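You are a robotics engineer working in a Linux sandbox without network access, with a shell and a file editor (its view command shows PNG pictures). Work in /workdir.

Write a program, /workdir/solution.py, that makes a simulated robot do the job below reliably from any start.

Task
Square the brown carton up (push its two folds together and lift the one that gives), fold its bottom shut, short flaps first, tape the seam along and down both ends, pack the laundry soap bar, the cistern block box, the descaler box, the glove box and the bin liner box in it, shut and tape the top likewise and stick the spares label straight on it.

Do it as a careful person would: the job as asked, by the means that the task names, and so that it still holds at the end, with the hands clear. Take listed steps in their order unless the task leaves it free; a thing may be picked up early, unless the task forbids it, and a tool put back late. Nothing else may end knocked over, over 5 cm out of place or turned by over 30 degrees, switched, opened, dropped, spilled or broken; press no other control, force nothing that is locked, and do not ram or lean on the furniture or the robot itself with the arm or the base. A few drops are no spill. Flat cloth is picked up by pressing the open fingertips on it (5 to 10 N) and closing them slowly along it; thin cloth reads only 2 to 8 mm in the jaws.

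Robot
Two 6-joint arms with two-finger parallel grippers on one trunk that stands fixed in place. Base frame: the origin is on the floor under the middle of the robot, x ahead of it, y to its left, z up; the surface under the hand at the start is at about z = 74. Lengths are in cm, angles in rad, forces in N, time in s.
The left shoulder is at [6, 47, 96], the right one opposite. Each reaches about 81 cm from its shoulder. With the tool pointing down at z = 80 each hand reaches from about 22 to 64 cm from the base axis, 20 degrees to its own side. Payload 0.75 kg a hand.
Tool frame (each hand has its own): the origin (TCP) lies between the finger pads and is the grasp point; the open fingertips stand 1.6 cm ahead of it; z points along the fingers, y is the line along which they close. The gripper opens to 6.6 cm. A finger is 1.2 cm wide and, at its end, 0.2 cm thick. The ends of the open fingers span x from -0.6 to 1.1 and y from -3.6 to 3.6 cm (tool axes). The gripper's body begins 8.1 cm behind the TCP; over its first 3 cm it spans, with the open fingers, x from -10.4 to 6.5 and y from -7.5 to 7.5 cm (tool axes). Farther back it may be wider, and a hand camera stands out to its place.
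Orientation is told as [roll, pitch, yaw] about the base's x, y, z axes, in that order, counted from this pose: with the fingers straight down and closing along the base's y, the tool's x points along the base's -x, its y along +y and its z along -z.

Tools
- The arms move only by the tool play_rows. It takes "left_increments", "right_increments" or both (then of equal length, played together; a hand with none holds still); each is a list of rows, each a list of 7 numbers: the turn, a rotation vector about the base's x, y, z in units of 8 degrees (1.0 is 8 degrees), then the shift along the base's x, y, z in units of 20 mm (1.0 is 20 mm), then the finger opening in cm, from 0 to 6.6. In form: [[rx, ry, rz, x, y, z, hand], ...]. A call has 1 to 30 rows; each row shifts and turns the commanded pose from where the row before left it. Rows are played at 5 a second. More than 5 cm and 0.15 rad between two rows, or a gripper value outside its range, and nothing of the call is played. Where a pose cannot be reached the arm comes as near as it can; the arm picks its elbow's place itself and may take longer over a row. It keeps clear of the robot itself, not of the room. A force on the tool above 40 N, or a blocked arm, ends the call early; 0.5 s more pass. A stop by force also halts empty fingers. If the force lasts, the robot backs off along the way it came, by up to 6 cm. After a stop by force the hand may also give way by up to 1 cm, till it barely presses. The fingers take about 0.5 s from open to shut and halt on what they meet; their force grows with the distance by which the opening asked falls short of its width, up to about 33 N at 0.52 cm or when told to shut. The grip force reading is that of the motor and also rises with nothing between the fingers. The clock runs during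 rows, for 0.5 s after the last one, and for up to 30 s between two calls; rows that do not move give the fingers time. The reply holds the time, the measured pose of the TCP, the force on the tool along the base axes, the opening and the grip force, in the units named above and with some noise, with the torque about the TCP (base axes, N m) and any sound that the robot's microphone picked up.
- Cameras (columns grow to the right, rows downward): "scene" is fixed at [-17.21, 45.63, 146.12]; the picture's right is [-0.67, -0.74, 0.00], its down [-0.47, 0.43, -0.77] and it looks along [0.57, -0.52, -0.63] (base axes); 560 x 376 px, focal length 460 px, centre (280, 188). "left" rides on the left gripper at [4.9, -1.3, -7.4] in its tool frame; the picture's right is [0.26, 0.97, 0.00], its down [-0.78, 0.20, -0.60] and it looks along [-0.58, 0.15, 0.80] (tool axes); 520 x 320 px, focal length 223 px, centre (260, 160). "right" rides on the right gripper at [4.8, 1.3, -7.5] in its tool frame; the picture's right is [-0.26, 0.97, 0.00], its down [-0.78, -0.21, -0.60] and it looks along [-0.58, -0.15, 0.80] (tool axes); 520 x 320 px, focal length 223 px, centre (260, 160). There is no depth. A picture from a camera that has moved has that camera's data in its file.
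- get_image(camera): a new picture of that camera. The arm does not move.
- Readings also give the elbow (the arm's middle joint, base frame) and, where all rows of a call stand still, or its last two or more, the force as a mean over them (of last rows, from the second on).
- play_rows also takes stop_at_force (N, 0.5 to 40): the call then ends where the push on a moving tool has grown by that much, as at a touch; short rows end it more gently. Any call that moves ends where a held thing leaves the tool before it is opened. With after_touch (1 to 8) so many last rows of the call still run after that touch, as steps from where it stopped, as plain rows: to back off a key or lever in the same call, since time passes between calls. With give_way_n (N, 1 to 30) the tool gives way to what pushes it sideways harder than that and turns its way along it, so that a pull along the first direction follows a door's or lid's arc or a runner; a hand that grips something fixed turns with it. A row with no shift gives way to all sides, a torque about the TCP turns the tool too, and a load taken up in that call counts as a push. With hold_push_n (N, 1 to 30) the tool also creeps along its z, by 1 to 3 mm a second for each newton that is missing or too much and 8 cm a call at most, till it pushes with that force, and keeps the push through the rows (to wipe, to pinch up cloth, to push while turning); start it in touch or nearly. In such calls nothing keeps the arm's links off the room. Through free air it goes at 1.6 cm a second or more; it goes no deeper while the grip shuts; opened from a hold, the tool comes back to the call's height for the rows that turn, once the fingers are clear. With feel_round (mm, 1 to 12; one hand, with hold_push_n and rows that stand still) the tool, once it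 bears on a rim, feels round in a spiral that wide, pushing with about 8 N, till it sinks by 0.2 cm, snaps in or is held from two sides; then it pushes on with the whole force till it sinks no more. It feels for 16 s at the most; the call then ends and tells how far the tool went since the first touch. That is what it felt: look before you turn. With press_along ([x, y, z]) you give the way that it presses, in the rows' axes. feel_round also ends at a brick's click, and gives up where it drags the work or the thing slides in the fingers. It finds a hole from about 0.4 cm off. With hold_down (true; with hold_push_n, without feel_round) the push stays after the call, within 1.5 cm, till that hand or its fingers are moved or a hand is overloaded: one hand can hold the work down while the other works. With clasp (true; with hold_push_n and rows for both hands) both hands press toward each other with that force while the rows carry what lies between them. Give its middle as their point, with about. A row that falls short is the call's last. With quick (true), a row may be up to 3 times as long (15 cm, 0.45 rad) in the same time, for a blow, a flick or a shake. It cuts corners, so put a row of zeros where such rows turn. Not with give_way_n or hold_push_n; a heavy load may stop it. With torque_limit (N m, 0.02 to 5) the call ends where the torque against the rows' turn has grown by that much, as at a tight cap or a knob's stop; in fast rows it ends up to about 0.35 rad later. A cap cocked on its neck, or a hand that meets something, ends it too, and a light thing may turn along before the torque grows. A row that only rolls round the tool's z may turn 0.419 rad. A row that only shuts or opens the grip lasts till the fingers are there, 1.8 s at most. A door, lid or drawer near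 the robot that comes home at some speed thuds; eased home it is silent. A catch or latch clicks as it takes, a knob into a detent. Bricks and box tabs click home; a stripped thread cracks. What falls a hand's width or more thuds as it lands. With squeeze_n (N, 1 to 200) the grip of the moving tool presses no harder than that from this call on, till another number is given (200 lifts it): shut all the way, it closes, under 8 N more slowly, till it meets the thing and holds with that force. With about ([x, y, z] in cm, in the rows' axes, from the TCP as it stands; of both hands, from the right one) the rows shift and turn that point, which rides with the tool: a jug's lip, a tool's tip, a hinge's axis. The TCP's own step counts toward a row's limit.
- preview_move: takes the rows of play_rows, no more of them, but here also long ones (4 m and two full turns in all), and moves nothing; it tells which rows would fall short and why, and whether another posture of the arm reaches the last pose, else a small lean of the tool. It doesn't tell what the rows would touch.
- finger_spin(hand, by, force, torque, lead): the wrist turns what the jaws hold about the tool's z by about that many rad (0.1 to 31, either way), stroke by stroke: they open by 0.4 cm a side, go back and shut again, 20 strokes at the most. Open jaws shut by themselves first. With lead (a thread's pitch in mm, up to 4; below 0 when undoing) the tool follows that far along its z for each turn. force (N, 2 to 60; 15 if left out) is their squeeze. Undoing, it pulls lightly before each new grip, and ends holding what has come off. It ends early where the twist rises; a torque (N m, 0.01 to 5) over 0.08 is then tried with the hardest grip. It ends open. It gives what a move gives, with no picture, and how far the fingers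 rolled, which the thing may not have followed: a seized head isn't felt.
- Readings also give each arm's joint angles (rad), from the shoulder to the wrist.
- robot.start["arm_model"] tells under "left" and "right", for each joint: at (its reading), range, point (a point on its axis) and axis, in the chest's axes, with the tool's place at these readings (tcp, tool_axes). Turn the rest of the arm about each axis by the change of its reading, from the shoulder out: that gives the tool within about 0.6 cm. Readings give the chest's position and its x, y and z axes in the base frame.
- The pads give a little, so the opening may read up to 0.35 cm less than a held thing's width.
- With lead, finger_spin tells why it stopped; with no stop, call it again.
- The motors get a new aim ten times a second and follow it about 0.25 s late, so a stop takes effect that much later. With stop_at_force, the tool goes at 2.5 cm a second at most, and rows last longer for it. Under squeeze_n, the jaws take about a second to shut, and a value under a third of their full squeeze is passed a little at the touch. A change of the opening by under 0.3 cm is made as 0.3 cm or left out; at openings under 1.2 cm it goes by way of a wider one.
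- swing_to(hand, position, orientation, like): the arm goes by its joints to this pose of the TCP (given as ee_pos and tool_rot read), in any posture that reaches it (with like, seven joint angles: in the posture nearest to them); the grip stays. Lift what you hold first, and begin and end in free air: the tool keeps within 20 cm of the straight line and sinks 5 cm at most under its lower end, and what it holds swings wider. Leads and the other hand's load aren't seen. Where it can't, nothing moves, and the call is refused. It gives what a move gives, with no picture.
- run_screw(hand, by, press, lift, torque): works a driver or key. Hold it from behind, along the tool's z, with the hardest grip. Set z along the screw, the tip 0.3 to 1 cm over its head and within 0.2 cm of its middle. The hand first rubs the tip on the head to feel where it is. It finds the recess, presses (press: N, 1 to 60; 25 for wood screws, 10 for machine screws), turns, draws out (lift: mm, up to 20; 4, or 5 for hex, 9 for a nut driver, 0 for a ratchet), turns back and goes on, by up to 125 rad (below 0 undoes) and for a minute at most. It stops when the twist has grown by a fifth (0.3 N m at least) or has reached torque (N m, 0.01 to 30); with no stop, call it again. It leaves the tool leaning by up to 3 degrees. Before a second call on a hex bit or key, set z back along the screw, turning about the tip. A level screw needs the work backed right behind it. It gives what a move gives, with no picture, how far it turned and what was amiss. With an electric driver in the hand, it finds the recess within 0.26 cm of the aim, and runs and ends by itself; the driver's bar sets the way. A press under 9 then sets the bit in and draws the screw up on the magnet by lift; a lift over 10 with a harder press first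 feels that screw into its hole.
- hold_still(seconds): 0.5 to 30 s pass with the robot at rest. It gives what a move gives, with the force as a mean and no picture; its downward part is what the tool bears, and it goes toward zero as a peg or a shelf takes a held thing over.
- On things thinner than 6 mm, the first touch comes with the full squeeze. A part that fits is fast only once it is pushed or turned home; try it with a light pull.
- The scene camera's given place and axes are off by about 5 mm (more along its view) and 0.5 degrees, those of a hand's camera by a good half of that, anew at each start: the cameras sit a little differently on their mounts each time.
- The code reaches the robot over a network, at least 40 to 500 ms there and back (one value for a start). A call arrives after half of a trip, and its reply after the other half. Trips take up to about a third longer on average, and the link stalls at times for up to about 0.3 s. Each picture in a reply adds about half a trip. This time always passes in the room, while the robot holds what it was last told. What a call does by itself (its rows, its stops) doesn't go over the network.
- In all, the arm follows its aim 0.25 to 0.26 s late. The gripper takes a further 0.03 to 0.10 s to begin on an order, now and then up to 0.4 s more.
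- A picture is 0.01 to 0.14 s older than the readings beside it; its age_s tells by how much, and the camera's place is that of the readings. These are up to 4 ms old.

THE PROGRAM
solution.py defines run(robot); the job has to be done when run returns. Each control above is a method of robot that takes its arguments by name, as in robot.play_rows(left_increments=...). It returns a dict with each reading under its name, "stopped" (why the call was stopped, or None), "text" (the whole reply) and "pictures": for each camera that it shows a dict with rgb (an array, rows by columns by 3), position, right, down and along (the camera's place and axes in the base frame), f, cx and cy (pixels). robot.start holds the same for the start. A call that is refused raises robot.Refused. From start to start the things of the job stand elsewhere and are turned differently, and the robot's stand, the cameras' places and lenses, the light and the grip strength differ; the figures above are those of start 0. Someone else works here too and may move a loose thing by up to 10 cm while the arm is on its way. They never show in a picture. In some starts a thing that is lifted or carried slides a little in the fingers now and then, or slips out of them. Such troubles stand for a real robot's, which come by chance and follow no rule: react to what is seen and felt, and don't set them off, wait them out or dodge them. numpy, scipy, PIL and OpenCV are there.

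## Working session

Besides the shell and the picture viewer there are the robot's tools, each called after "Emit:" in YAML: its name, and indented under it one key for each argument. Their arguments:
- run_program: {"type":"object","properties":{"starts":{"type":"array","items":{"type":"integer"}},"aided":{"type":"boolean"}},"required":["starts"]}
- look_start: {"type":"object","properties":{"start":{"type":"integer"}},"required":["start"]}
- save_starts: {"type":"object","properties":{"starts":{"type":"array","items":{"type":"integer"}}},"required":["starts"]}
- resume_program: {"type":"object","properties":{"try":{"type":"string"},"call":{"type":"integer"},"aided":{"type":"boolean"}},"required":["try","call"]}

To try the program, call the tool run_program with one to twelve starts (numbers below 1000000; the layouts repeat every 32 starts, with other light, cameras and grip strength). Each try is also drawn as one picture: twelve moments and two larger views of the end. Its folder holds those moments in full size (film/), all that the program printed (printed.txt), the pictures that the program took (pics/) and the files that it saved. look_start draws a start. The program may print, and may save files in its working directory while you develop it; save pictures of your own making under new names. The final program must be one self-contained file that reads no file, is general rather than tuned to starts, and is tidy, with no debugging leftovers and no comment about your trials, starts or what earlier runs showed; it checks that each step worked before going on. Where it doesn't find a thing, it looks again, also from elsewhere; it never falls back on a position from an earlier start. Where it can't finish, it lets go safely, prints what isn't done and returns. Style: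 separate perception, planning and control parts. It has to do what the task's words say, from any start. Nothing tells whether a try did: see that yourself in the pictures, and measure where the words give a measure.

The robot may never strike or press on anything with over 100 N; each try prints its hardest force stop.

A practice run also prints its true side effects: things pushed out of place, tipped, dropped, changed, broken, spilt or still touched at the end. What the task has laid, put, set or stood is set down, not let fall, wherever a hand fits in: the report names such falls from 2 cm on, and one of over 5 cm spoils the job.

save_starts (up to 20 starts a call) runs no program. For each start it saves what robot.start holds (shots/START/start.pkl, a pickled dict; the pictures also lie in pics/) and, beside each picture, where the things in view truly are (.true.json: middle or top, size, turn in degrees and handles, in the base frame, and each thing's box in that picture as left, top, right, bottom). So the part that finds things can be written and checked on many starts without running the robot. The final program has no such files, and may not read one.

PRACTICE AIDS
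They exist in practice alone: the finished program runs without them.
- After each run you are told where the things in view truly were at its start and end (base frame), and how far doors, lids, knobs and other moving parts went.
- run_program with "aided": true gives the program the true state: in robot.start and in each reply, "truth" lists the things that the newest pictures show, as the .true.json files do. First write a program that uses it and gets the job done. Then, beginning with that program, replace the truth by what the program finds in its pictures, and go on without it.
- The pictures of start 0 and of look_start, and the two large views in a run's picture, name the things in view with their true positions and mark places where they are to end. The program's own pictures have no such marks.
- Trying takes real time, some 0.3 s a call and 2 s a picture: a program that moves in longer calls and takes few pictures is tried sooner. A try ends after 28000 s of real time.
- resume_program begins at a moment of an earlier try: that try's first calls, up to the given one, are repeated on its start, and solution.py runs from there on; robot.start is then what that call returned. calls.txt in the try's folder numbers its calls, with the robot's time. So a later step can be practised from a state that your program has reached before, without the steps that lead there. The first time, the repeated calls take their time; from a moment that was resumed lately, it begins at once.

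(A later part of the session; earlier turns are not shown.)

```bash
cd /workdir; cat src/a_geometry.py src/b_perception.py
```

```text
"""Erect a flat carton, tape its bottom, pack it, tape its top and label it.

Parts, in order: geometry, arm model, perception, planning, control, the job.
Lengths are in cm, angles in degrees unless they are joint angles.
"""
from collections import namedtuple
from contextlib import suppress
from copy import copy
from functools import partial
from itertools import product

import cv2
import numpy as np
from scipy import ndimage, optimize, sparse
from scipy.sparse import csgraph
from scipy.spatial import KDTree
from scipy.spatial.distance import cdist
from scipy.spatial.transform import Rotation

# ======================================================================
# Geometry
# ======================================================================

X, Y, Z = np.eye(3)
DOWN = np.diag([-1.0, 1.0, -1.0])
HANDS = ("left", "right")
SIDE = {"left": Y, "right": -Y}
OTHER = {"left": "right", "right": "left"}
OPEN = 6.6
TIP = 1.6

Pose = namedtuple("Pose", "p R grip push", defaults=[np.zeros(3)])


class Failure(Exception):
    """A step of the job could not be done."""


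class Setback(Failure):
    """A step did not work, but may if it is tried again."""


def vec(*values):
    return np.array(values, float)


def unit(v):
    return np.asarray(v, float) / np.linalg.norm(v)


def sind(a):
    return np.sin(np.radians(a))


def cosd(a):
    return np.cos(np.radians(a))


def heading(v):
    return np.degrees(np.arctan2(v[1], v[0]))


def wrap(angle, period=360.0):
    return (angle + period / 2) % period - period / 2


def from_rotvec(w):
    return cv2.Rodrigues(np.asarray(w, float))[0]


def to_rotvec(R):
    return Rotation.from_matrix(R).as_rotvec()


def rot(axis, angle):
    return from_rotvec(unit(axis) * np.radians(angle))


def tool_axes(z, x):
    """Tool orientation with the fingers along z and the camera's side toward x."""
    z = unit(z)
    x = unit(x - z * (x @ z))
    return np.column_stack([x, np.cross(z, x), z])


def shifted(pose, by, grip=None):
    return Pose(pose.p + by, pose.R, pose.grip if grip is None else grip)


def line(a, b, step=1.5, turn=0.08):
    """Poses from a (left out) to b."""
    w = to_rotvec(b.R @ a.R.T)
    n = int(np.ceil(max(np.linalg.norm(b.p - a.p) / step, np.linalg.norm(w) / turn,
                        np.linalg.norm(b.push - a.push) / 4, 1e-6)))
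    return [Pose(a.p + (b.p - a.p) * t, from_rotvec(w * t) @ a.R, b.grip, a.push + (b.push - a.push) * t)
            for t in np.arange(1, n + 1) / n]


def descent(pose, height):
    return [shifted(pose, height * Z)] + line(shifted(pose, height * Z), pose)


def advance(pose, distance=8):
    """Up to a pose along the fingers, so that the hand's camera sees where they go."""
    start = shifted(pose, -distance * pose.R[:, 2])
    return [start] + line(start, pose)


def sweep(pose_at, keys, step=1.0, turn=0.08):
    """Poses of pose_at(*key) as its arguments run evenly through the keys."""
    path = [pose_at(*keys[0])]
    for a, b in zip(keys, keys[1:]):
        a, b = vec(*a), vec(*b)
        middle, end = pose_at(*(a + b) / 2), pose_at(*b)
        n = len(line(path[-1], middle, step, turn)) + len(line(middle, end, step, turn))
        path += [pose_at(*(a + (b - a) * t)) for t in np.arange(1, n + 1) / n]
    return path


def sweep_both(pose_at, keys, step=1.0, turn=0.08):
    """The same for both hands, in step; pose_at takes the hand first."""
    keys = np.array(keys, float)
    even = [keys[0]]
    for a, b in zip(keys, keys[1:]):
        n = max(len(sweep(partial(pose_at, hand), (a, b), step, turn)) for hand in HANDS)
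        even += list(np.linspace(a, b, n)[1:])
    return {hand: [pose_at(hand, *key) for key in even] for hand in HANDS}


def gauss_newton(residuals, values, step=1e-3):
    """One step toward the least sum of squares."""
    now = residuals(values)
    slopes = np.column_stack([(residuals(values + d) - now) / step for d in np.eye(len(values)) * step])
    return values - np.linalg.lstsq(slopes, now, rcond=None)[0]


class Frame:
    """A place and three axes."""

    def __init__(self, p, R):
        self.p, self.R = np.asarray(p, float), np.asarray(R, float)

    @property
    def yaw(self):
        return heading(self.R[:, 0])

    def out(self, points):
        return np.asarray(points, float) @ self.R.T + self.p

    def into(self, points):
        return (np.asarray(points, float) - self.p) @ self.R

    @property
    def inverse(self):
        return Frame(-self.p @ self.R, self.R.T)

    def moved(self, x, y, yaw):
        other = copy(self)
        other.p, other.R = self.p + (x, y, 0), rot(Z, yaw) @ self.R
        return other

    def frame(self, local):
        return Frame(self.out(local.p), self.R @ local.R)

    def block(self, local):
        return Block(self.out(local.p), self.R @ local.R, local.size)

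    def pose(self, local):
        return Pose(self.out(local.p), self.R @ local.R, local.grip, self.R @ local.push)


def alike(a, b, distance, angle):
    """Whether two frames differ by less than a distance and an angle."""
    return np.linalg.norm(a.p - b.p) < distance and np.linalg.norm(to_rotvec(a.R @ b.R.T)) < np.radians(angle)


def regripped(path, held, seen):
    """A path made for a thing at `held` in the tool's frame, changed for that thing lying at `seen`."""
    change = held.frame(seen.inverse)
    return [pose._replace(p=pose.p + pose.R @ change.p, R=pose.R @ change.R) for pose in path]


def upright(x, y, z, yaw):
    return Frame((x, y, z), rot(Z, yaw))


class Block(Frame):
    """A box, given by its middle, axes and size."""

    def __init__(self, p, R, size):
        super().__init__(p, R)
        self.size = np.asarray(size, float)

    def distance(self, points):
        d = np.abs(self.into(points)) - self.size / 2
        return np.linalg.norm(np.maximum(d, 0), axis=-1) + np.minimum(d.max(axis=-1), 0)

    def surface(self, spacing=2.5):
        ticks = [np.linspace(-1, 1, int(np.ceil(s / spacing)) + 1) for s in self.size]
        grid = np.stack(np.meshgrid(*ticks), -1).reshape(-1, 3)
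        return self.out(grid[np.abs(grid).max(1) == 1] * self.size / 2)


def span(low, high):
    """The upright block between two corners."""
    low, high = vec(*low), vec(*high)
    return Block((low + high) / 2, np.eye(3), high - low)


# ======================================================================
# Arm model
# ======================================================================

UPPER_ARM, FOREARM, HAND_LENGTH, ELBOW_OFFSET = 30.58, 30.0, 20.0, 0.196
REACH = 59.4
JOINT_LOW = vec(-3.0, -1.75, 0.1, -2.92, -1.74, -2.92)
JOINT_HIGH = vec(3.0, 1.18, 3.0, 2.92, 2.11, 2.92)
FRICTION_LAG = np.radians([0.17, 0.56, 0.45, 0.2, 0.22, 0.18])
GRAVITY_SAG = np.radians([0.0, 0.92, 0.8, 1.0, 1.05, 0.0]) / 50
STIFFNESS = 100 * vec(43, 265, 227, 78, 37, 10.4)
FLANGE = np.array([[0.0, 0, 1], [0, 1, 0], [-1, 0, 0]])

GRIPPER_BODY = np.vstack([span(low, high).surface() for low, high in (
    ((-2.5, -7.5, -9.9), (2.5, 7.5, -7.4)),
    ((4.5, -2.5, -8.8), (6.5, 2.5, -6.6)),
    ((-11.5, -2.3, -14.2), (-6.5, 2.3, -10.1)),
    ((-3.5, -3.5, -22.4), (3.5, 3.5, -9.9)))])
FINGER = np.array([(s * w, y, TIP - d) for s in (-1, 1) for d, w, t in (
    (0, 0.5, 0.2), (1.5, 1.0, 0.9), (3, 1.5, 1.6), (5, 2.1, 2.5), (7, 2.5, 2.5)) for y in (0, t)])


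def gripper_points(grip):
    finger = FINGER + Y * grip / 2
    return np.vstack([finger, finger * (1, -1, 1), GRIPPER_BODY])


def shoulder(hand):
    return vec(6, 0, 96) + 47 * SIDE[hand]


def forward(hand, q):
    """TCP, tool axes, and each joint's point and axis."""
    sign = -SIDE[hand][1]
    waist = from_rotvec(Z * sign * q[0])
    fore = waist @ from_rotvec(Y * (q[1] + q[2] - np.pi / 2))
    rolled = fore @ from_rotvec(X * sign * q[3])
    R = rolled @ from_rotvec(Y * q[4]) @ from_rotvec(X * sign * q[5]) @ FLANGE
    base = shoulder(hand)
    elbow = base + waist @ from_rotvec(Y * (q[1] + ELBOW_OFFSET)) @ Z * UPPER_ARM
    wrist = elbow + fore[:, 0] * FOREARM
    points = np.array([base, base, elbow, wrist, wrist, wrist])
    axes = np.array([sign * Z, waist[:, 1], waist[:, 1], sign * fore[:, 0], rolled[:, 1], sign * R[:, 2]])
    return wrist + HAND_LENGTH * R[:, 2], R, points, axes


def postures(hand, pose):
    """All joint angles that reach the pose."""
    sign = -SIDE[hand][1]
    w = pose.p - HAND_LENGTH * pose.R[:, 2] - shoulder(hand)
    dist = np.linalg.norm(w)
    if not 12 < dist < REACH:
        return []
    waist, rise = np.arctan2(w[1], w[0]), np.arcsin(w[2] / dist)
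    at_shoulder = np.arccos((UPPER_ARM ** 2 + dist ** 2 - FOREARM ** 2) / (2 * UPPER_ARM * dist))
    pitch = np.arccos((FOREARM ** 2 + dist ** 2 - UPPER_ARM ** 2) / (2 * FOREARM * dist)) - rise
    lift = np.pi / 2 - rise - at_shoulder - ELBOW_OFFSET
    W = (from_rotvec(Z * waist) @ from_rotvec(Y * pitch)).T @ pose.R @ FLANGE.T
    found = [vec(sign * waist, lift, pitch + np.pi / 2 - lift,
                 sign * np.arctan2(f * W[1, 0], -f * W[2, 0]),
                 f * np.arccos(np.clip(W[0, 0], -1, 1)),
                 sign * np.arctan2(f * W[0, 1], f * W[0, 2])) for f in (1, -1)]
    return [q for q in found if (q > JOINT_LOW).all() and (q < JOINT_HIGH).all()]


def track(hand, path, q):
    """Joint angles along a path that begins near q; None if the arm cannot follow it."""
    joints = []
    for pose in path:
        near = [n for n in postures(hand, pose) if np.abs(n - q).max() < 0.7]
        if not near:
            return None
        q = near[0]
        joints.append(q)
    return joints


def entries(hand, path):
    """The postures at the path's first pose from which all of it can be followed."""
    return [q for q in postures(hand, path[0]) if track(hand, path, q)]


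def ease(hand, path):
    """How far (rad) the best way of following a path stays from the joints' ends and from a straight wrist."""
    runs = [np.array(run) for q in postures(hand, path[0]) if (run := track(hand, path, q))]
    return max((min((run - JOINT_LOW).min(), (JOINT_HIGH - run).min(), np.abs(run[:, 4]).min()) for run in runs),
               default=-1.0)


# ======================================================================
# Perception: cameras
# ======================================================================

Colour = namedtuple("Colour", "hue spread saturation")
AGAINST = 0.8


class View(Frame):
    """A picture, with its camera's place and axes (right, down, along)."""

    def __init__(self, name, picture, q):
        axes = np.column_stack([picture["right"], picture["down"], picture["along"]])
        super().__init__(picture["position"], Rotation.from_matrix(axes).as_matrix())
        self.name, self.q, self.given = name, q, Frame(self.p, self.R)
        self.rgb, self.f = np.asarray(picture["rgb"], np.uint8), picture["f"]
        self.centre = vec(picture["cx"], picture["cy"]) - 0.5
        self.hsv, self.known = None, {}

    def project(self, points):
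        local = self.into(points)
        return local[..., :2] / np.maximum(local[..., 2:], 0.1) * self.f + self.centre

    def rays(self, pixels):
        flat = (np.asarray(pixels, float) - self.centre) / self.f
        return np.concatenate([flat, np.ones_like(flat[..., :1])], -1) @ self.R.T

    def sample(self, image, points):
        """An image's values at a grid of points; zero outside the picture."""
        pixels = np.where(self.into(points)[..., 2:] > 2, self.project(points), -9).astype(np.float32)
        return cv2.remap(image, pixels, None, cv2.INTER_LINEAR)

    def balance(self, white):
        self.hsv = cv2.cvtColor((cv2.GaussianBlur(self.rgb, (0, 0), 0.8) / white).astype(np.float32), cv2.COLOR_RGB2HSV)
        return self

    def evidence(self, colour):
        """For each pixel: 1 if it has the colour, 0 if the black robot may hide it, else below 0."""
        if colour not in self.known:
            hue, saturation, light = cv2.split(self.hsv)
            has = (np.abs(wrap(hue - colour.hue)) <= colour.spread) & (saturation >= colour.saturation)
            dark = (light < 0.55) & (saturation * light < 0.12)
            has = cv2.morphologyEx(np.uint8(has & ~dark), cv2.MORPH_CLOSE, np.ones((7, 7)))
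            self.known[colour] = cv2.GaussianBlur(np.float32(np.where(has, 1, -AGAINST * ~dark)), (0, 0), 1.5)
        return self.known[colour]

    def ahead(self, points):
        """The corners of that part of a convex solid which is ahead of the camera."""
        depth = self.into(points)[:, 2:] - 1.5
        front = depth[:, 0] > 0
        cuts = [points[front] + (p - points[front]) * depth[front] / (depth[front] - d)
                for p, d in zip(points[~front], depth[~front])]
        return np.vstack([points[front], *cuts])

    def covered(self, colour, outlines):
        """The evidence in the pixels that convex outlines cover."""
        hulls = [self.project(points) for points in map(self.ahead, outlines) if len(points)]
        if not hulls:
            return np.zeros(0)
        corners = np.vstack(hulls)
        low, high = (np.clip(ends, 0, self.rgb.shape[1::-1]).astype(int) for ends in (corners.min(0), corners.max(0) + 2))
        if (low >= high).any():
            return np.zeros(0)
        canvas = np.zeros((high - low)[::-1], np.uint8)
        for hull in hulls:
            cv2.fillConvexPoly(canvas, cv2.convexHull(np.int32(16 * (hull - low))), 1, shift=4)
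        return self.evidence(colour)[low[1]:high[1], low[0]:high[0]][canvas.view(bool)]


class Calibration:
    """How the arms and cameras differ from their readings.

    For each camera: the shift and turn of its mount; for those on an arm also the
    shift of the arm's foot and the offsets of its joints.
    """

    SPREAD = np.array([
        *[[0.2, 0.2, 0.4] + [0.004] * 3 + [0.4, 0.4, 0.08] + [0.015, 0.005, 0.008, 0.05, 0.025, 0.045]] * 2,
        [0.4, 0.4, 0.7] + [0.007] * 3 + [0.0] * 9])

    def __init__(self, values=None):
        table = np.zeros(self.SPREAD.shape)
        if values is not None:
            table[self.SPREAD > 0] = values * self.SPREAD[self.SPREAD > 0]
        rows = dict(zip((*HANDS, "scene"), table))
        self.mount = {name: Frame(row[:3], from_rotvec(row[3:6])) for name, row in rows.items()}
        self.foot = {hand: rows[hand][6:9] for hand in HANDS}
        self.offset = {hand: rows[hand][9:] for hand in HANDS}

    def on_arm(self, hand, q, frame):
        """Where a frame that rides on the tool truly is, at these joint readings."""
        read, true = Frame(*forward(hand, q)[:2]), Frame(*forward(hand, q + self.offset[hand])[:2])
        return Frame(true.out(read.into(frame.p)) + self.foot[hand], true.R @ read.R.T @ frame.R)

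    def camera(self, view):
        frame = self.on_arm(view.name, view.q, view.given) if view.name in HANDS else view.given
        return Frame(frame.out(self.mount[view.name].p), frame.R @ self.mount[view.name].R)

    def correct(self, view):
        frame = self.camera(view)
        view.p, view.R = frame.p, frame.R
        return view


def finger_mask(views):
    """The part of a hand camera's pictures that stays dark whatever it looks at."""
    brightest = np.percentile([cv2.blur(view.rgb.max(2), (3, 3)) for view in views], 90, axis=0)
    return ndimage.binary_dilation(brightest < 0.5 * np.percentile(brightest, 75), iterations=4)


def features(view, hidden):
    gray = cv2.resize(cv2.cvtColor(view.rgb, cv2.COLOR_RGB2GRAY), None, fx=2, fy=2, interpolation=cv2.INTER_CUBIC)
    free = None if hidden is None else np.kron(~hidden, np.ones((2, 2))).astype(np.uint8)
    keys, words = cv2.SIFT_create(1500, contrastThreshold=0.025, enable_precise_upscale=True).detectAndCompute(gray, free)
    if not keys:
        return np.zeros((0, 2)), np.zeros((0, 128))
    return (np.array([k.pt for k in keys]) - 0.5) / 2, np.sqrt(words / words.sum(1, keepdims=True))


def match(a, b, found_a, found_b, slack):
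    """Pairs of features that look alike and whose rays nearly meet ahead of both cameras."""
    ra, rb = (r / np.linalg.norm(r, axis=1, keepdims=True) for r in (a.rays(found_a[0]), b.rays(found_b[0])))
    if min(len(ra), len(rb)) < 2:
        return []
    base = unit(b.p - a.p)
    na, nb = np.cross(base, ra), np.cross(base, rb)
    scale = np.hypot(np.linalg.norm(na, axis=1)[:, None], np.linalg.norm(nb, axis=1))
    meets = (np.abs(na @ rb.T) < slack * scale) & (na @ nb.T > 0) & ((ra @ base)[:, None] - rb @ base > -slack)
    unlike = np.sqrt(np.maximum(2 - 2 * found_a[1] @ found_b[1].T, 0))
    unlike[~meets] = 0.62
    best, second = unlike.argmin(1), np.partition(unlike, 1, axis=1)[:, 1]
    return [(i, j) for i, j in enumerate(best)
            if unlike[i, j] < min(0.45, 0.8 * second[i]) and unlike[:, j].argmin() == i]


class Tracks:
    """Spots that are seen in several views."""

    def __init__(self, views, found, slack, chained):
        self.views = views
        pixels = np.vstack([f[0] for f in found])
        owner = np.concatenate([np.full(len(f[0]), k) for k, f in enumerate(found)])
        first = np.searchsorted(owner, range(len(views)))
        pairs = np.array([(first[a] + i, first[b] + j) for a in range(len(views)) for b in range(a)
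                          if np.linalg.norm(views[a].p - views[b].p) > 2
                          for i, j in match(views[a], views[b], found[a], found[b], slack)], int).reshape(-1, 2)
        members, self.track = pairs.ravel(), np.arange(pairs.size) // 2
        if chained:
            links = sparse.coo_matrix((np.ones(len(pairs)), pairs.T), shape=(len(owner),) * 2)
            members = np.unique(pairs)
            self.track = np.unique(csgraph.connected_components(links)[1][members], return_inverse=True)[1]
        self.owner, self.pixels = owner[members], pixels[members]
        self.focal = np.array([view.f for view in views])[self.owner]
        self.flat = (self.pixels - np.array([view.centre for view in views])[self.owner]) / self.focal[:, None]
        self.range = np.full(len(members), 40.0)
        self.sum = sparse.csr_matrix((np.ones(len(members)), (self.track, np.arange(len(members)))))

    def errors(self, cameras):
        """By how many pixels each sighting misses the place where its track's rays meet."""
        p, R = np.array([c.p for c in cameras])[self.owner], np.array([c.R for c in cameras])[self.owner]
        normals = R[:, :, :2] - R[:, :, 2:] * self.flat[:, None, :]
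        weighted = normals @ normals.transpose(0, 2, 1) / self.range[:, None, None] ** 2
        left = (self.sum @ weighted.reshape(-1, 9)).reshape(-1, 3, 3) + 1e-12 * np.eye(3)
        self.points = np.linalg.solve(left, (self.sum @ np.einsum("nij,nj->ni", weighted, p))[..., None])[..., 0]
        local = np.einsum("ni,nij->nj", self.points[self.track] - p, R)
        self.depth = np.maximum(local[:, 2], 5.0)
        return (local[:, :2] / self.depth[:, None] - self.flat) * self.focal[:, None]

    def misses(self, cameras):
        """For each sighting, the error of its whole track; endless for spots too near or too far."""
        self.errors(cameras)
        self.range = self.depth
        squares = (self.errors(cameras) ** 2).sum(1) + 1e9 * ((self.depth < 12) | (self.depth > 400))
        return np.sqrt(self.sum @ squares / (np.bincount(self.track) - 1))[self.track]


def calibrate(views):
    """The calibration under which the views agree best, and the spots that they agree on."""
    hidden = {hand: finger_mask([view for view in views if view.name == hand]) for hand in HANDS}
    found = [features(view, hidden.get(view.name)) for view in views]
    values = np.zeros(np.count_nonzero(Calibration.SPREAD))

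    def cameras(v):
        calibration = Calibration(v)
        return [calibration.camera(view) for view in views]

    for slack, chained, tolerances in ((0.11, False, (16, 10, 6, 4, 2.5, 1.5)), (0.012, False, (1.5, 1)),
                                       (0.005, True, (1.5, 1, 1, 0.8, 0.8))):
        tracks = Tracks([Calibration(values).correct(view) for view in views], found, slack, chained)
        for tolerance in tolerances:
            miss = tracks.misses(cameras(values))
            scale = (1 / (1 + (miss / tolerance) ** 2) / tolerance)[:, None]
            values = gauss_newton(lambda v: np.r_[(tracks.errors(cameras(v)) * scale).ravel(), v], values)
    agreeing = [views[k].name for k in tracks.owner[miss < 1]]
    if min(agreeing.count(hand) for hand in HANDS) < 150:
        raise Setback("the cameras' pictures do not agree")
    return Calibration(values), tracks.points[np.unique(tracks.track[miss < 1])]
```

```bash
cd /workdir; sed -n 1,420p src/f_job.py
```

```text
# ======================================================================
# The job
# ======================================================================

UPRIGHT = 15
# Tape that is being stuck down is heard to rip off the roll, once in about 2.5 cm.
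LEAST_RIPS = {"far end": 2, "far half": 3, "near half": 4, "corner": 0, "near end": 1}


class Job:
    """The steps of the job, each made of looking, planning, moving and checking."""

    def __init__(self, robot):
        self.world = World()
        self.body = Body(robot, self.world)
        self.eyes, self.arm = Eyes(self.body, self.world), self.body.arm
        self.reserved, self.places, self.gun_held = [], {}, GUN_IN_TOOL
        self.put_back = {}

    def steps(self):
        return [("look the table over", self.look_over),
                ("square the carton up", self.square_up),
                ("stand it on end", self.stand_up),
                *self.shutting("bottom", 140, 78),
                ("tip it over", self.tip_over),
                ("set it upright", self.set_upright),
                *((f"pack the {name}", partial(self.pack, name)) for name in ITEMS),
                *self.shutting("top", 130, 62),
                ("stick the label on", self.stick_label),
                ("see that the label is straight", self.inspect),
                ("leave the tape gun as it lay", self.turn_gun_back)]

    def look_over(self):
        self.eyes.survey()
        self.places = {name: carton_place(self.world, x, yaw)
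                       for name, x, yaw in (("bottom", 35, 1), ("packing", 33.3, -3), ("top", 40.7, -3))}
        self.reserved = [gun_way(self.world.things[GUN]), work_way(*self.places.values())]
        self.places[GUN] = self.world.things[GUN]

    def approach(self, name, hand, reach, onward=lambda frame: []):
        """Put the open fingers round a thing, looking at it before and after the last stretch: it may be moved meanwhile.

        reach(frame) is that stretch, onward(frame) the path that is to follow.
        """
        for _ in range(5):
            self.body.travel(hand, reach(self.world.things[name]) + onward(self.world.things[name]))
            if found := self.eyes.glance(name, hand):
                self.world.things[name], path = found, reach(found)
                if self.body.follow({hand: path}, stop_at_force=16) and self.eyes.glance(name, hand):
                    return found
                self.body.move(hand, path[0])
            self.eyes.find(name, hand)
        raise Failure(f"the fingers do not get round the {name}")

    def release(self, hand, opening):
        self.body.grip(hand, opening, squeeze_n=200)
        self.arm[hand].bear()
        self.put_back.pop(hand, None)

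    # The small boxes

    def pick(self, name, grips):
        """Lift a small box by the easiest of some grips; gives that grip."""
        hand = ITEMS[name].hand
        arm = self.arm[hand]

        def grip_for(block):
            return plan_grip(self.world, name, block, grips)[0]
        item = self.approach(name, hand, lambda block: item_reach(block, *grip_for(block)))
        if np.abs(self.body.grip(hand, 0, squeeze_n=14) - item.size[1:]).min() > 0.5:
            raise Setback(f"the {name} is not between the fingers")
        arm.bear(arm.at.into(item.surface()))
        self.put_back[hand] = partial(self.set_down, name, item, grip_for(item))
        self.body.nudge(hand, 7 * Z)
        return grip_for(item)

    def set_down(self, name, spot, grip):
        hand, path = ITEMS[name].hand, [shifted(pose, 0.1 * Z, 0) for pose in item_reach(spot, *grip)]
        self.body.travel(hand, descent(path[-1], 7), [name])
        self.body.move(hand, path[-1])
        self.release(hand, OPEN)
        self.world.things[name] = spot
        self.body.move(hand, path[0]._replace(grip=OPEN))

    def park(self, name, ways=(), depth=0):
        """Set a small box aside, off some ways and so that it can be gripped for packing."""
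        hand = ITEMS[name].hand
        grip, way, _ = plan_grip(self.world, name, self.world.things[name], ANY_GRIP)
        for other in way.blocked_by(self.world) if depth < 1 else ():
            self.park(other, [way, *ways], depth + 1)
        grip = self.pick(name, ANY_GRIP)
        self.set_down(name, plan_parking(self.world, name, grip, [*ways, *self.reserved]), grip)
        self.world.things[name] = self.eyes.glance(name, hand) or self.eyes.find(name, hand)

    def make_room(self, *ways):
        """Take the small boxes off some ways; True if any was on them."""
        blocking = [(name, way) for way in ways for name in way.blocked_by(self.world)]
        for name, way in blocking:
            if name in way.blocked_by(self.world):
                self.park(name, ways)
        return bool(blocking)

    def put_in(self, name):
        hand = ITEMS[name].hand
        self.eyes.watch()
        self.shift_carton(self.places["packing"])
        paths = packing_paths(footing(self.world.things[CARTON]), name)
        self.body.rest(OTHER[hand])
        if plan_grip(self.world, name, self.eyes.find(name, hand), packing_grips(name))[2] > 0.4:
            self.park(name)
        self.pick(name, packing_grips(name))
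        self.body.travel(hand, sum(paths.values(), []), [name])
        self.body.follow({hand: paths["in"] + paths["down"]})
        self.release(hand, paths["out"][0].grip)
        self.body.follow({hand: paths["out"]})

    def pack(self, name):
        if not self.eyes.sees_packed(name):
            self.put_in(name)
            if not self.eyes.sees_packed(name):
                raise Setback(f"the {name} is not in the carton")
        del self.world.things[name]

    # Erecting and moving the carton

    def slide_flat(self, goal):
        """One stroke of the fingertips on the flat carton."""
        paths = sliding_paths(self.world.things[FLAT], goal)
        for hand in reversed(paths):
            self.body.travel(hand, descent(paths[hand][0], 6) + paths[hand])
            self.body.move(hand, paths[hand][0], free=True)
            self.body.feel(hand, TABLE)
        self.body.follow({hand: dragged(path, self.arm[hand].want.p[2]) for hand, path in paths.items()}, hold_push_n=8)
        self.body.follow({hand: descent(self.arm[hand].want, 6)[::-1] for hand in paths})

    def place_flat(self):
        """Make room to open the carton, sliding it if need be; gives the plan for opening it."""
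        goal = None
        for _ in range(12):
            flat = self.eyes.find_flat()
            option, way, cost = plan_squaring(self.world, self.places["bottom"])
            if cost >= FEASIBLE and (goal is None or alike(flat, goal, 3, 5)):
                goal, slide, _ = plan_sliding(self.world, self.places["bottom"])
            if self.make_room(way if cost < FEASIBLE else slide, *self.reserved):
                continue
            if cost < FEASIBLE:
                return option
            self.slide_flat(goal)
        raise Failure("there is no room to open the carton")

    def square_up(self):
        bed, skew = self.place_flat()
        keys = squaring_keys(self.world.things[FLAT], bed, skew)
        for hand in HANDS[::-1]:
            self.body.travel(hand, sweep(partial(fold_pose, hand), sum(keys.values(), [])))
        self.work_folds(keys["reach"], free=True)
        self.work_folds(keys["lower"])
        for hand in HANDS:
            self.body.feel_table(hand)
        self.work_folds(keys["ready"])
        self.prise(keys["meet"], keys["prise"])
        if self.work_folds(keys["bend"]) < fold_distance(keys["bend"][-1]):
            raise Setback("the carton has slipped from between the hands")
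        self.body.wait(3)
        self.work_folds(keys["lay"])
        self.work_folds(keys["leave"])
        del self.world.things[FLAT]
        self.eyes.watch(lying_tube(bed))

    def work_folds(self, keys, **options):
        """Take both hands through some keys; gives the distance between their fingertips."""
        self.body.follow(sweep_both(fold_pose, keys, 0.8), **options)
        return np.linalg.norm(self.arm["left"].lowest_tip - self.arm["right"].lowest_tip)

    def prise(self, meet, lift):
        """Push the folds together and lift the right one. It gives only if both are pushed at the height of their creases."""
        before = self.work_folds(meet)
        for _ in range(4):
            if max(abs(arm.give[2]) for arm in self.arm.values()) < 0.1:
                break
            for arm in self.arm.values():
                arm.learn_height()
            self.work_folds(meet[::-1])
            before = self.work_folds(meet)
        if not 0.35 < before - self.work_folds(lift) < 1.4:
            self.work_folds([key._replace(squeeze=min(key.squeeze, 3)) for key in (meet + lift)[::-1]])
            raise Setback("the carton does not open")

    def pinch(self, reach, onward):
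        self.body.travel("right", reach + onward)
        self.body.follow({"right": reach}, free=True)
        if not 0.1 < self.body.grip("right", 0) < 0.8:
            raise Setback("the carton's flap is not between the fingers")

    def carry(self, path, goal):
        """Pinch the carton by a long flap and take it along a path. If it slips out, it lands on the old side or the new one."""
        before, ready = self.world.things[CARTON], shifted(path[0], Z - 6 * path[0].R[:, 2], OPEN)
        self.pinch([ready] + line(ready, path[0]._replace(grip=OPEN)), path)
        with suppress(Setback):
            self.body.follow({"right": path})
        self.body.grip("right", 3)
        self.body.nudge("right", np.clip(104 - self.arm["right"].at.p[2], 2, 8) * Z)
        if self.eyes.watch(goal, before).R[2] @ goal.R[2] < 0.5:
            raise Setback("the carton has slipped out of the fingers")

    def stand_up(self):
        tube, goal = self.world.things[CARTON], self.places["bottom"]
        self.carry(standing_way(footing(tube, -HALF_WIDTH * tube.across), goal), upturned(goal))

    def shift_carton(self, goal, slack=1.8):
        for _ in range(3):
            carton = self.world.things[CARTON]
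            if alike(footing(carton), goal, slack, 2.2 * slack) or carton.flaps[2] > UPRIGHT:
                return
            self.carry(dragging(carton, goal), Carton((*goal.p[:2], carton.p[2]), goal.R, carton.skirt, carton.flaps, carton.shear))

    def tip_over(self):
        before = self.world.things[CARTON]
        rest = upright(41, before.p[1], TABLE, before.yaw)
        keys = tipping_keys(before.rim, rest)
        for hand in HANDS:
            self.body.travel(hand, sweep(partial(clasp_pose, hand), sum(keys.values(), [])))
        for stage in keys:
            self.body.follow(sweep_both(clasp_pose, keys[stage]), free=stage == "reach")
        if self.eyes.watch(on_end(rest), before).R[2, 2] > 0.5:
            raise Setback("the carton has slipped from between the hands")

    def set_upright(self):
        goal = self.places["packing"]
        self.carry(righting(footing(self.world.things[CARTON]), goal), on_bottom(goal))

    # Shutting and taping

    def shutting(self, side, bend, lean):
        return [(f"fold the near {side} flap", partial(self.fold_short_flap, side, -1, bend)),
                (f"fold the far {side} flap", partial(self.fold_short_flap, side, 1, bend)),
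                (f"fold and tape the long {side} flaps", partial(self.shut_and_tape, side, lean)),
                ("lay the tape gun down", self.return_gun)]

    def shut_and_tape(self, side, lean):
        self.shift_carton(self.places[side])
        self.shut_long_flaps()
        self.attempt(partial(self.tape_seam, lean), ["right"])
        self.body.rest("left")

    def fold_short_flap(self, side, end, bend):
        self.shift_carton(self.places[side], 1.8 if end < 0 else 4)
        carton = self.world.things[CARTON]
        paths = short_flap_paths(carton, end, bend)
        self.pinch(paths["reach"], paths["over"] + paths["back"])
        self.body.follow({"right": paths["over"]})
        self.body.wait(6)
        if np.linalg.norm(self.arm["right"].give) > 1.8:
            raise Setback("a short flap does not fold")
        self.body.follow({"right": paths["back"]})
        carton.flaps[int(end > 0)] = 65
        self.eyes.watch()

    def shut_long_flaps(self):
        """Fold the left flap while the right hand keeps the short ones down, then the right; the left hand holds both."""
        def path(hand, *stages):
            return long_flap_path(self.world.things[CARTON], hand, *stages)
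        carton = self.world.things[CARTON]
        wedging = wedge_paths(carton) if carton.flaps[2] < UPRIGHT else {}
        if wedging:
            self.body.travel("right", wedging["reach"] + wedging["in"])
            self.body.follow({"right": wedging["reach"]}, free=True)
        self.body.travel("left", path("left", "draw", "crease", "hold", "both", "aside"))
        if wedging:
            self.body.follow({"right": wedging["in"]})
        self.body.follow({"left": path("left", "draw")})
        if wedging:
            self.body.follow({"right": wedging["out"]})
        self.body.follow({"left": path("left", "crease")})
        self.body.wait(4)
        self.body.follow({"left": path("left", "hold")})
        self.world.things[CARTON].flaps[[0, 1, 3]] = 90
        self.eyes.watch(hands=["right"])
        self.body.travel("right", path("right", "draw", "crease", "hold"))
        self.body.follow({"right": path("right", "draw", "crease")})
        self.body.wait(4)
        self.body.follow({"right": path("right", "hold")})
        self.body.follow({"left": path("left", "both")})
        self.body.nudge("right", 6 * Z - 4 * Y)
        self.world.things[CARTON].flaps[:] = 90
        self.eyes.watch(hands=["right"])

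    def move_gun(self, path_of, squeeze=200):
        """Grip the gun and follow a path, which depends on where it lies; gives where it lay."""
        gun = self.approach(GUN, "right", lambda gun: advance(path_of(gun)[0]._replace(grip=5)), path_of)
        if abs(self.body.grip("right", 0, squeeze_n=squeeze) - 2.1) > 0.4:
            raise Setback("the tape gun is not between the fingers")
        self.body.follow({"right": path_of(gun)})
        return gun

    def leave_gun(self, lying):
        self.release("right", 5)
        self.world.things[GUN] = lying
        self.body.nudge("right", 8 * Z)

    def fetch_gun(self, home):
        gun = self.move_gun(lambda gun: plan_fetching(self.world, gun, home)[0], 12)
        arm, down = self.arm["right"], plan_fetching(self.world, gun, home)[1]
        arm.bear(arm.at.into(arm.at.p + span((-6, -6, -27), (6, 6, -9)).surface()), GUN_WEIGHT)
        self.body.travel("right", down, [GUN])
        self.body.follow({"right": down})
        self.leave_gun(home)

    def settle_gun(self, turn_for):
        """See to it that the gun lies at its place, and turn it there by turn_for(gun)."""
        home = self.places[GUN]
        if not alike(self.eyes.find(GUN, "right"), home, 5, 45):
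            self.fetch_gun(home)
            self.eyes.watch(hands=["right"])
            if not alike(self.eyes.find(GUN, "right"), home, 5, 45):
                raise Setback("the tape gun does not lie at its place")
        if turn_for(self.world.things[GUN]):
            gun = self.move_gun(lambda gun: gun_turning(gun, turn_for(gun)))
            self.leave_gun(gun_turned(gun, turn_for(gun)))

    def turn_gun_back(self):
        def turn_for(gun):
            angle = wrap(self.places[GUN].yaw - gun.yaw)
            return angle * (abs(angle) > 20)
        self.settle_gun(turn_for)
        self.body.rest("right")

    def take_gun(self):
        def raising(gun):
            if gun_turn(gun):
                raise Setback("the tape gun does not lie as it did")
            return gun_raising(gun, GUN_IN_TOOL)
        self.settle_gun(gun_turn)
        gun, arm = self.move_gun(raising), self.arm["right"]
        arm.bear(GUN_IN_TOOL.out(GUN_BODY), GUN_WEIGHT)
        self.body.nudge("right", 8 * Z)
        self.gun_held, self.put_back["right"] = GUN_IN_TOOL, partial(self.lay_gun, gun, arm.q)
        self.body.drive("right", gun_swing(), 0)

    def check_gun(self):
        """See that the gun is still in the hand, and whether it has slid there."""
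        arm = self.arm["right"]
        if abs(arm.opening - 2.2) > 0.5:
            raise Setback("the tape gun has slipped out of the fingers")
        views, steps = [self.eyes.view(camera) for camera in ("right", "scene")], (4, 0.5, 0.5, 3)[:3 + (arm.opening > 2.26)]
        self.gun_held = find_held(gun_shape, arm.at, GUN_IN_TOOL, views, 0.5, steps) or self.gun_held
        arm.bear(self.gun_held.out(GUN_BODY), GUN_WEIGHT, self.gun_held.out(ROLLER))

    def return_gun(self):
        if "right" in self.put_back:
            self.put_back["right"]()
        self.eyes.watch()

    def lay_gun(self, home, over_home):
        outside, taping = gun_swing()
        self.body.travel("right", [Pose(*forward("right", taping)[:2], 0)], [GUN])
        self.body.drive("right", [taping, outside, over_home], 0)
        self.check_gun()
        down = gun_raising(home, self.gun_held)[::-1]
        self.body.move("right", shifted(down[0], 3 * Z), free=True)
        self.body.follow({"right": down})
        self.leave_gun(home)

    def tape_seam(self, lean):
        """A strip with a gap is laid anew, with the roller a little to one side where the gap was."""
        self.take_gun()
        self.check_gun()
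        rim = self.world.things[CARTON].rim
        misses, step_aside = dict.fromkeys(LEAST_RIPS, 0), [long_flap_path(self.world.things[CARTON], "left", "aside")]

        def keys():
            return taping_keys(rim, self.gun_held, lean, {stage: (0, -0.9, 0.9)[n % 3] for stage, n in misses.items()})
        self.body.travel("right", taping_path(rim, self.gun_held, sum(keys().values(), [])), [GUN])
        while max(misses.values()) < 5:
            self.check_gun()
            for stage, stroke in keys().items():
                if stage == "near half" and step_aside:
                    self.body.follow({"left": step_aside.pop()})
                if self.roll(rim, stroke) < LEAST_RIPS.get(stage, -1):
                    break
            else:
                self.body.nudge("left", 7 * Z + 3 * Y)
                return
            self.roll(rim, taping_return(keys(), stage))
            misses[stage] += 1
        raise Failure("the tape does not stick")

    def roll(self, rim, keys):
        """Take the gun through some keys; gives the number of rips heard, or -1 if the tape snapped before its end.

        The holding hand takes up most of the roller's push on an end wall.
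        """
        stroke, hold, along = taping_path(rim, self.gun_held, keys), self.arm["left"].want, rim.R[:, 0]
        paths, pushes = {"right": stroke}, [pose.push @ along for pose in stroke]
        if np.abs(pushes).max() > 3:
            paths["left"] = [hold._replace(push=hold.push - 0.6 * push * along - 0.5 * abs(push) * Z) for push in pushes]
        self.body.heard = ""
        self.body.follow(paths, free=abs(keys[-1].along) > 14)
        return -1 if "snap" in self.body.heard and keys[-1].height > -3 else self.body.heard.split("snap")[0].count("rip")

    # The label

    def stick_label(self):
        rim, arm = self.world.things[CARTON].rim, self.arm["left"]
        goal = Frame(rim.out((0, 2.5, 0.3)), rim.R)
        self.body.rest("right")
        self.eyes.find(LABEL, "left")
        label = self.approach(LABEL, "left", lambda at: label_paths(at)["reach"], lambda at: label_paths(at)["peel"])
        self.body.grip("left", 0)
        self.body.follow({"left": label_paths(label)["peel"]})
        laying, rubbing = label_paths(goal), rubbing_paths(goal)
        arm.bear(span((-4, -5, 0), (4, 5, 12)).surface())
        self.body.travel("left", descent(laying["lay"][0], 4) + laying["lay"] + laying["leave"], [LABEL])
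        self.body.move("left", laying["lay"][0])
        views = self.eyes.tour("right", overhead_poses("right", goal.out((2, -6, 5))), 2) + [self.eyes.view("scene")]
        seen = find_held(band_shape, arm.at, LABEL_IN_TOOL, views, 0.3)
        if not seen:
            raise Setback("the label is not in the fingers")
```

```bash
cd /workdir; sed -n 420,900p src/f_job.py
```

```text
            raise Setback("the label is not in the fingers")
        if not alike(seen, LABEL_IN_TOOL, 1.5, 6):
            laying = {stage: regripped(path, LABEL_IN_TOOL, seen) for stage, path in laying.items()}
        arm.bear()
        del self.world.things[LABEL]
        self.body.travel("right", sum(rubbing.values(), []))
        self.body.follow({"left": laying["lay"]})
        self.body.follow({"right": rubbing["tack"]})
        self.body.grip("left", 1.5)
        self.body.follow({"left": laying["leave"] + label_paths(goal)["hold"]})
        self.body.follow({"right": rubbing["rub"]})
        self.body.nudge("left", 6 * Z)

    def inspect(self):
        rim = self.eyes.watch().rim
        self.body.rest("left")
        views = self.eyes.tour("right", overhead_poses("right", rim.p), 2)
        self.body.rest("right")
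        label = find_label(views + [self.eyes.view("scene")], WALL + 0.45, CARD)
        if not label or not alike(label, rim, HALF_WIDTH - LABEL_WIDTH / 2 + 1, 8):
            raise Failure("the label does not lie straight on the carton")

    # Setbacks

    def attempt(self, step, hands=HANDS):
        for _ in range(3):
            try:
                return step()
            except Setback as setback:
                print(f"Trying again: {setback}.")
                self.let_go(hands)
                if CARTON in self.world.things:
                    self.eyes.watch(hands=hands)
        step()

    def let_go(self, hands=HANDS):
        """Put down what the hands hold and take them clear."""
        for hand in hands:
            arm = self.arm[hand]
            if hand in self.put_back and self.body.grip(hand, 0) > 1:
                self.put_back[hand]()
            self.release(hand, min(OPEN, arm.opening + 2))
            self.body.nudge(hand, 5 * Z - 3 * arm.want.R[:, 2])
        for hand in hands:
            self.body.rest(hand)


def run(robot):
    job = Job(robot)
    steps = job.steps()
    try:
        while steps:
            job.attempt(steps[0][1])
            steps.pop(0)
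    except (Failure, robot.Refused) as failure:
        print(f"Given up: {failure}. Not done: {'; '.join(name for name, _ in steps)}.")
        with suppress(Failure, robot.Refused):
            job.let_go()
    else:
        print("The carton is packed, taped and labelled.")
```

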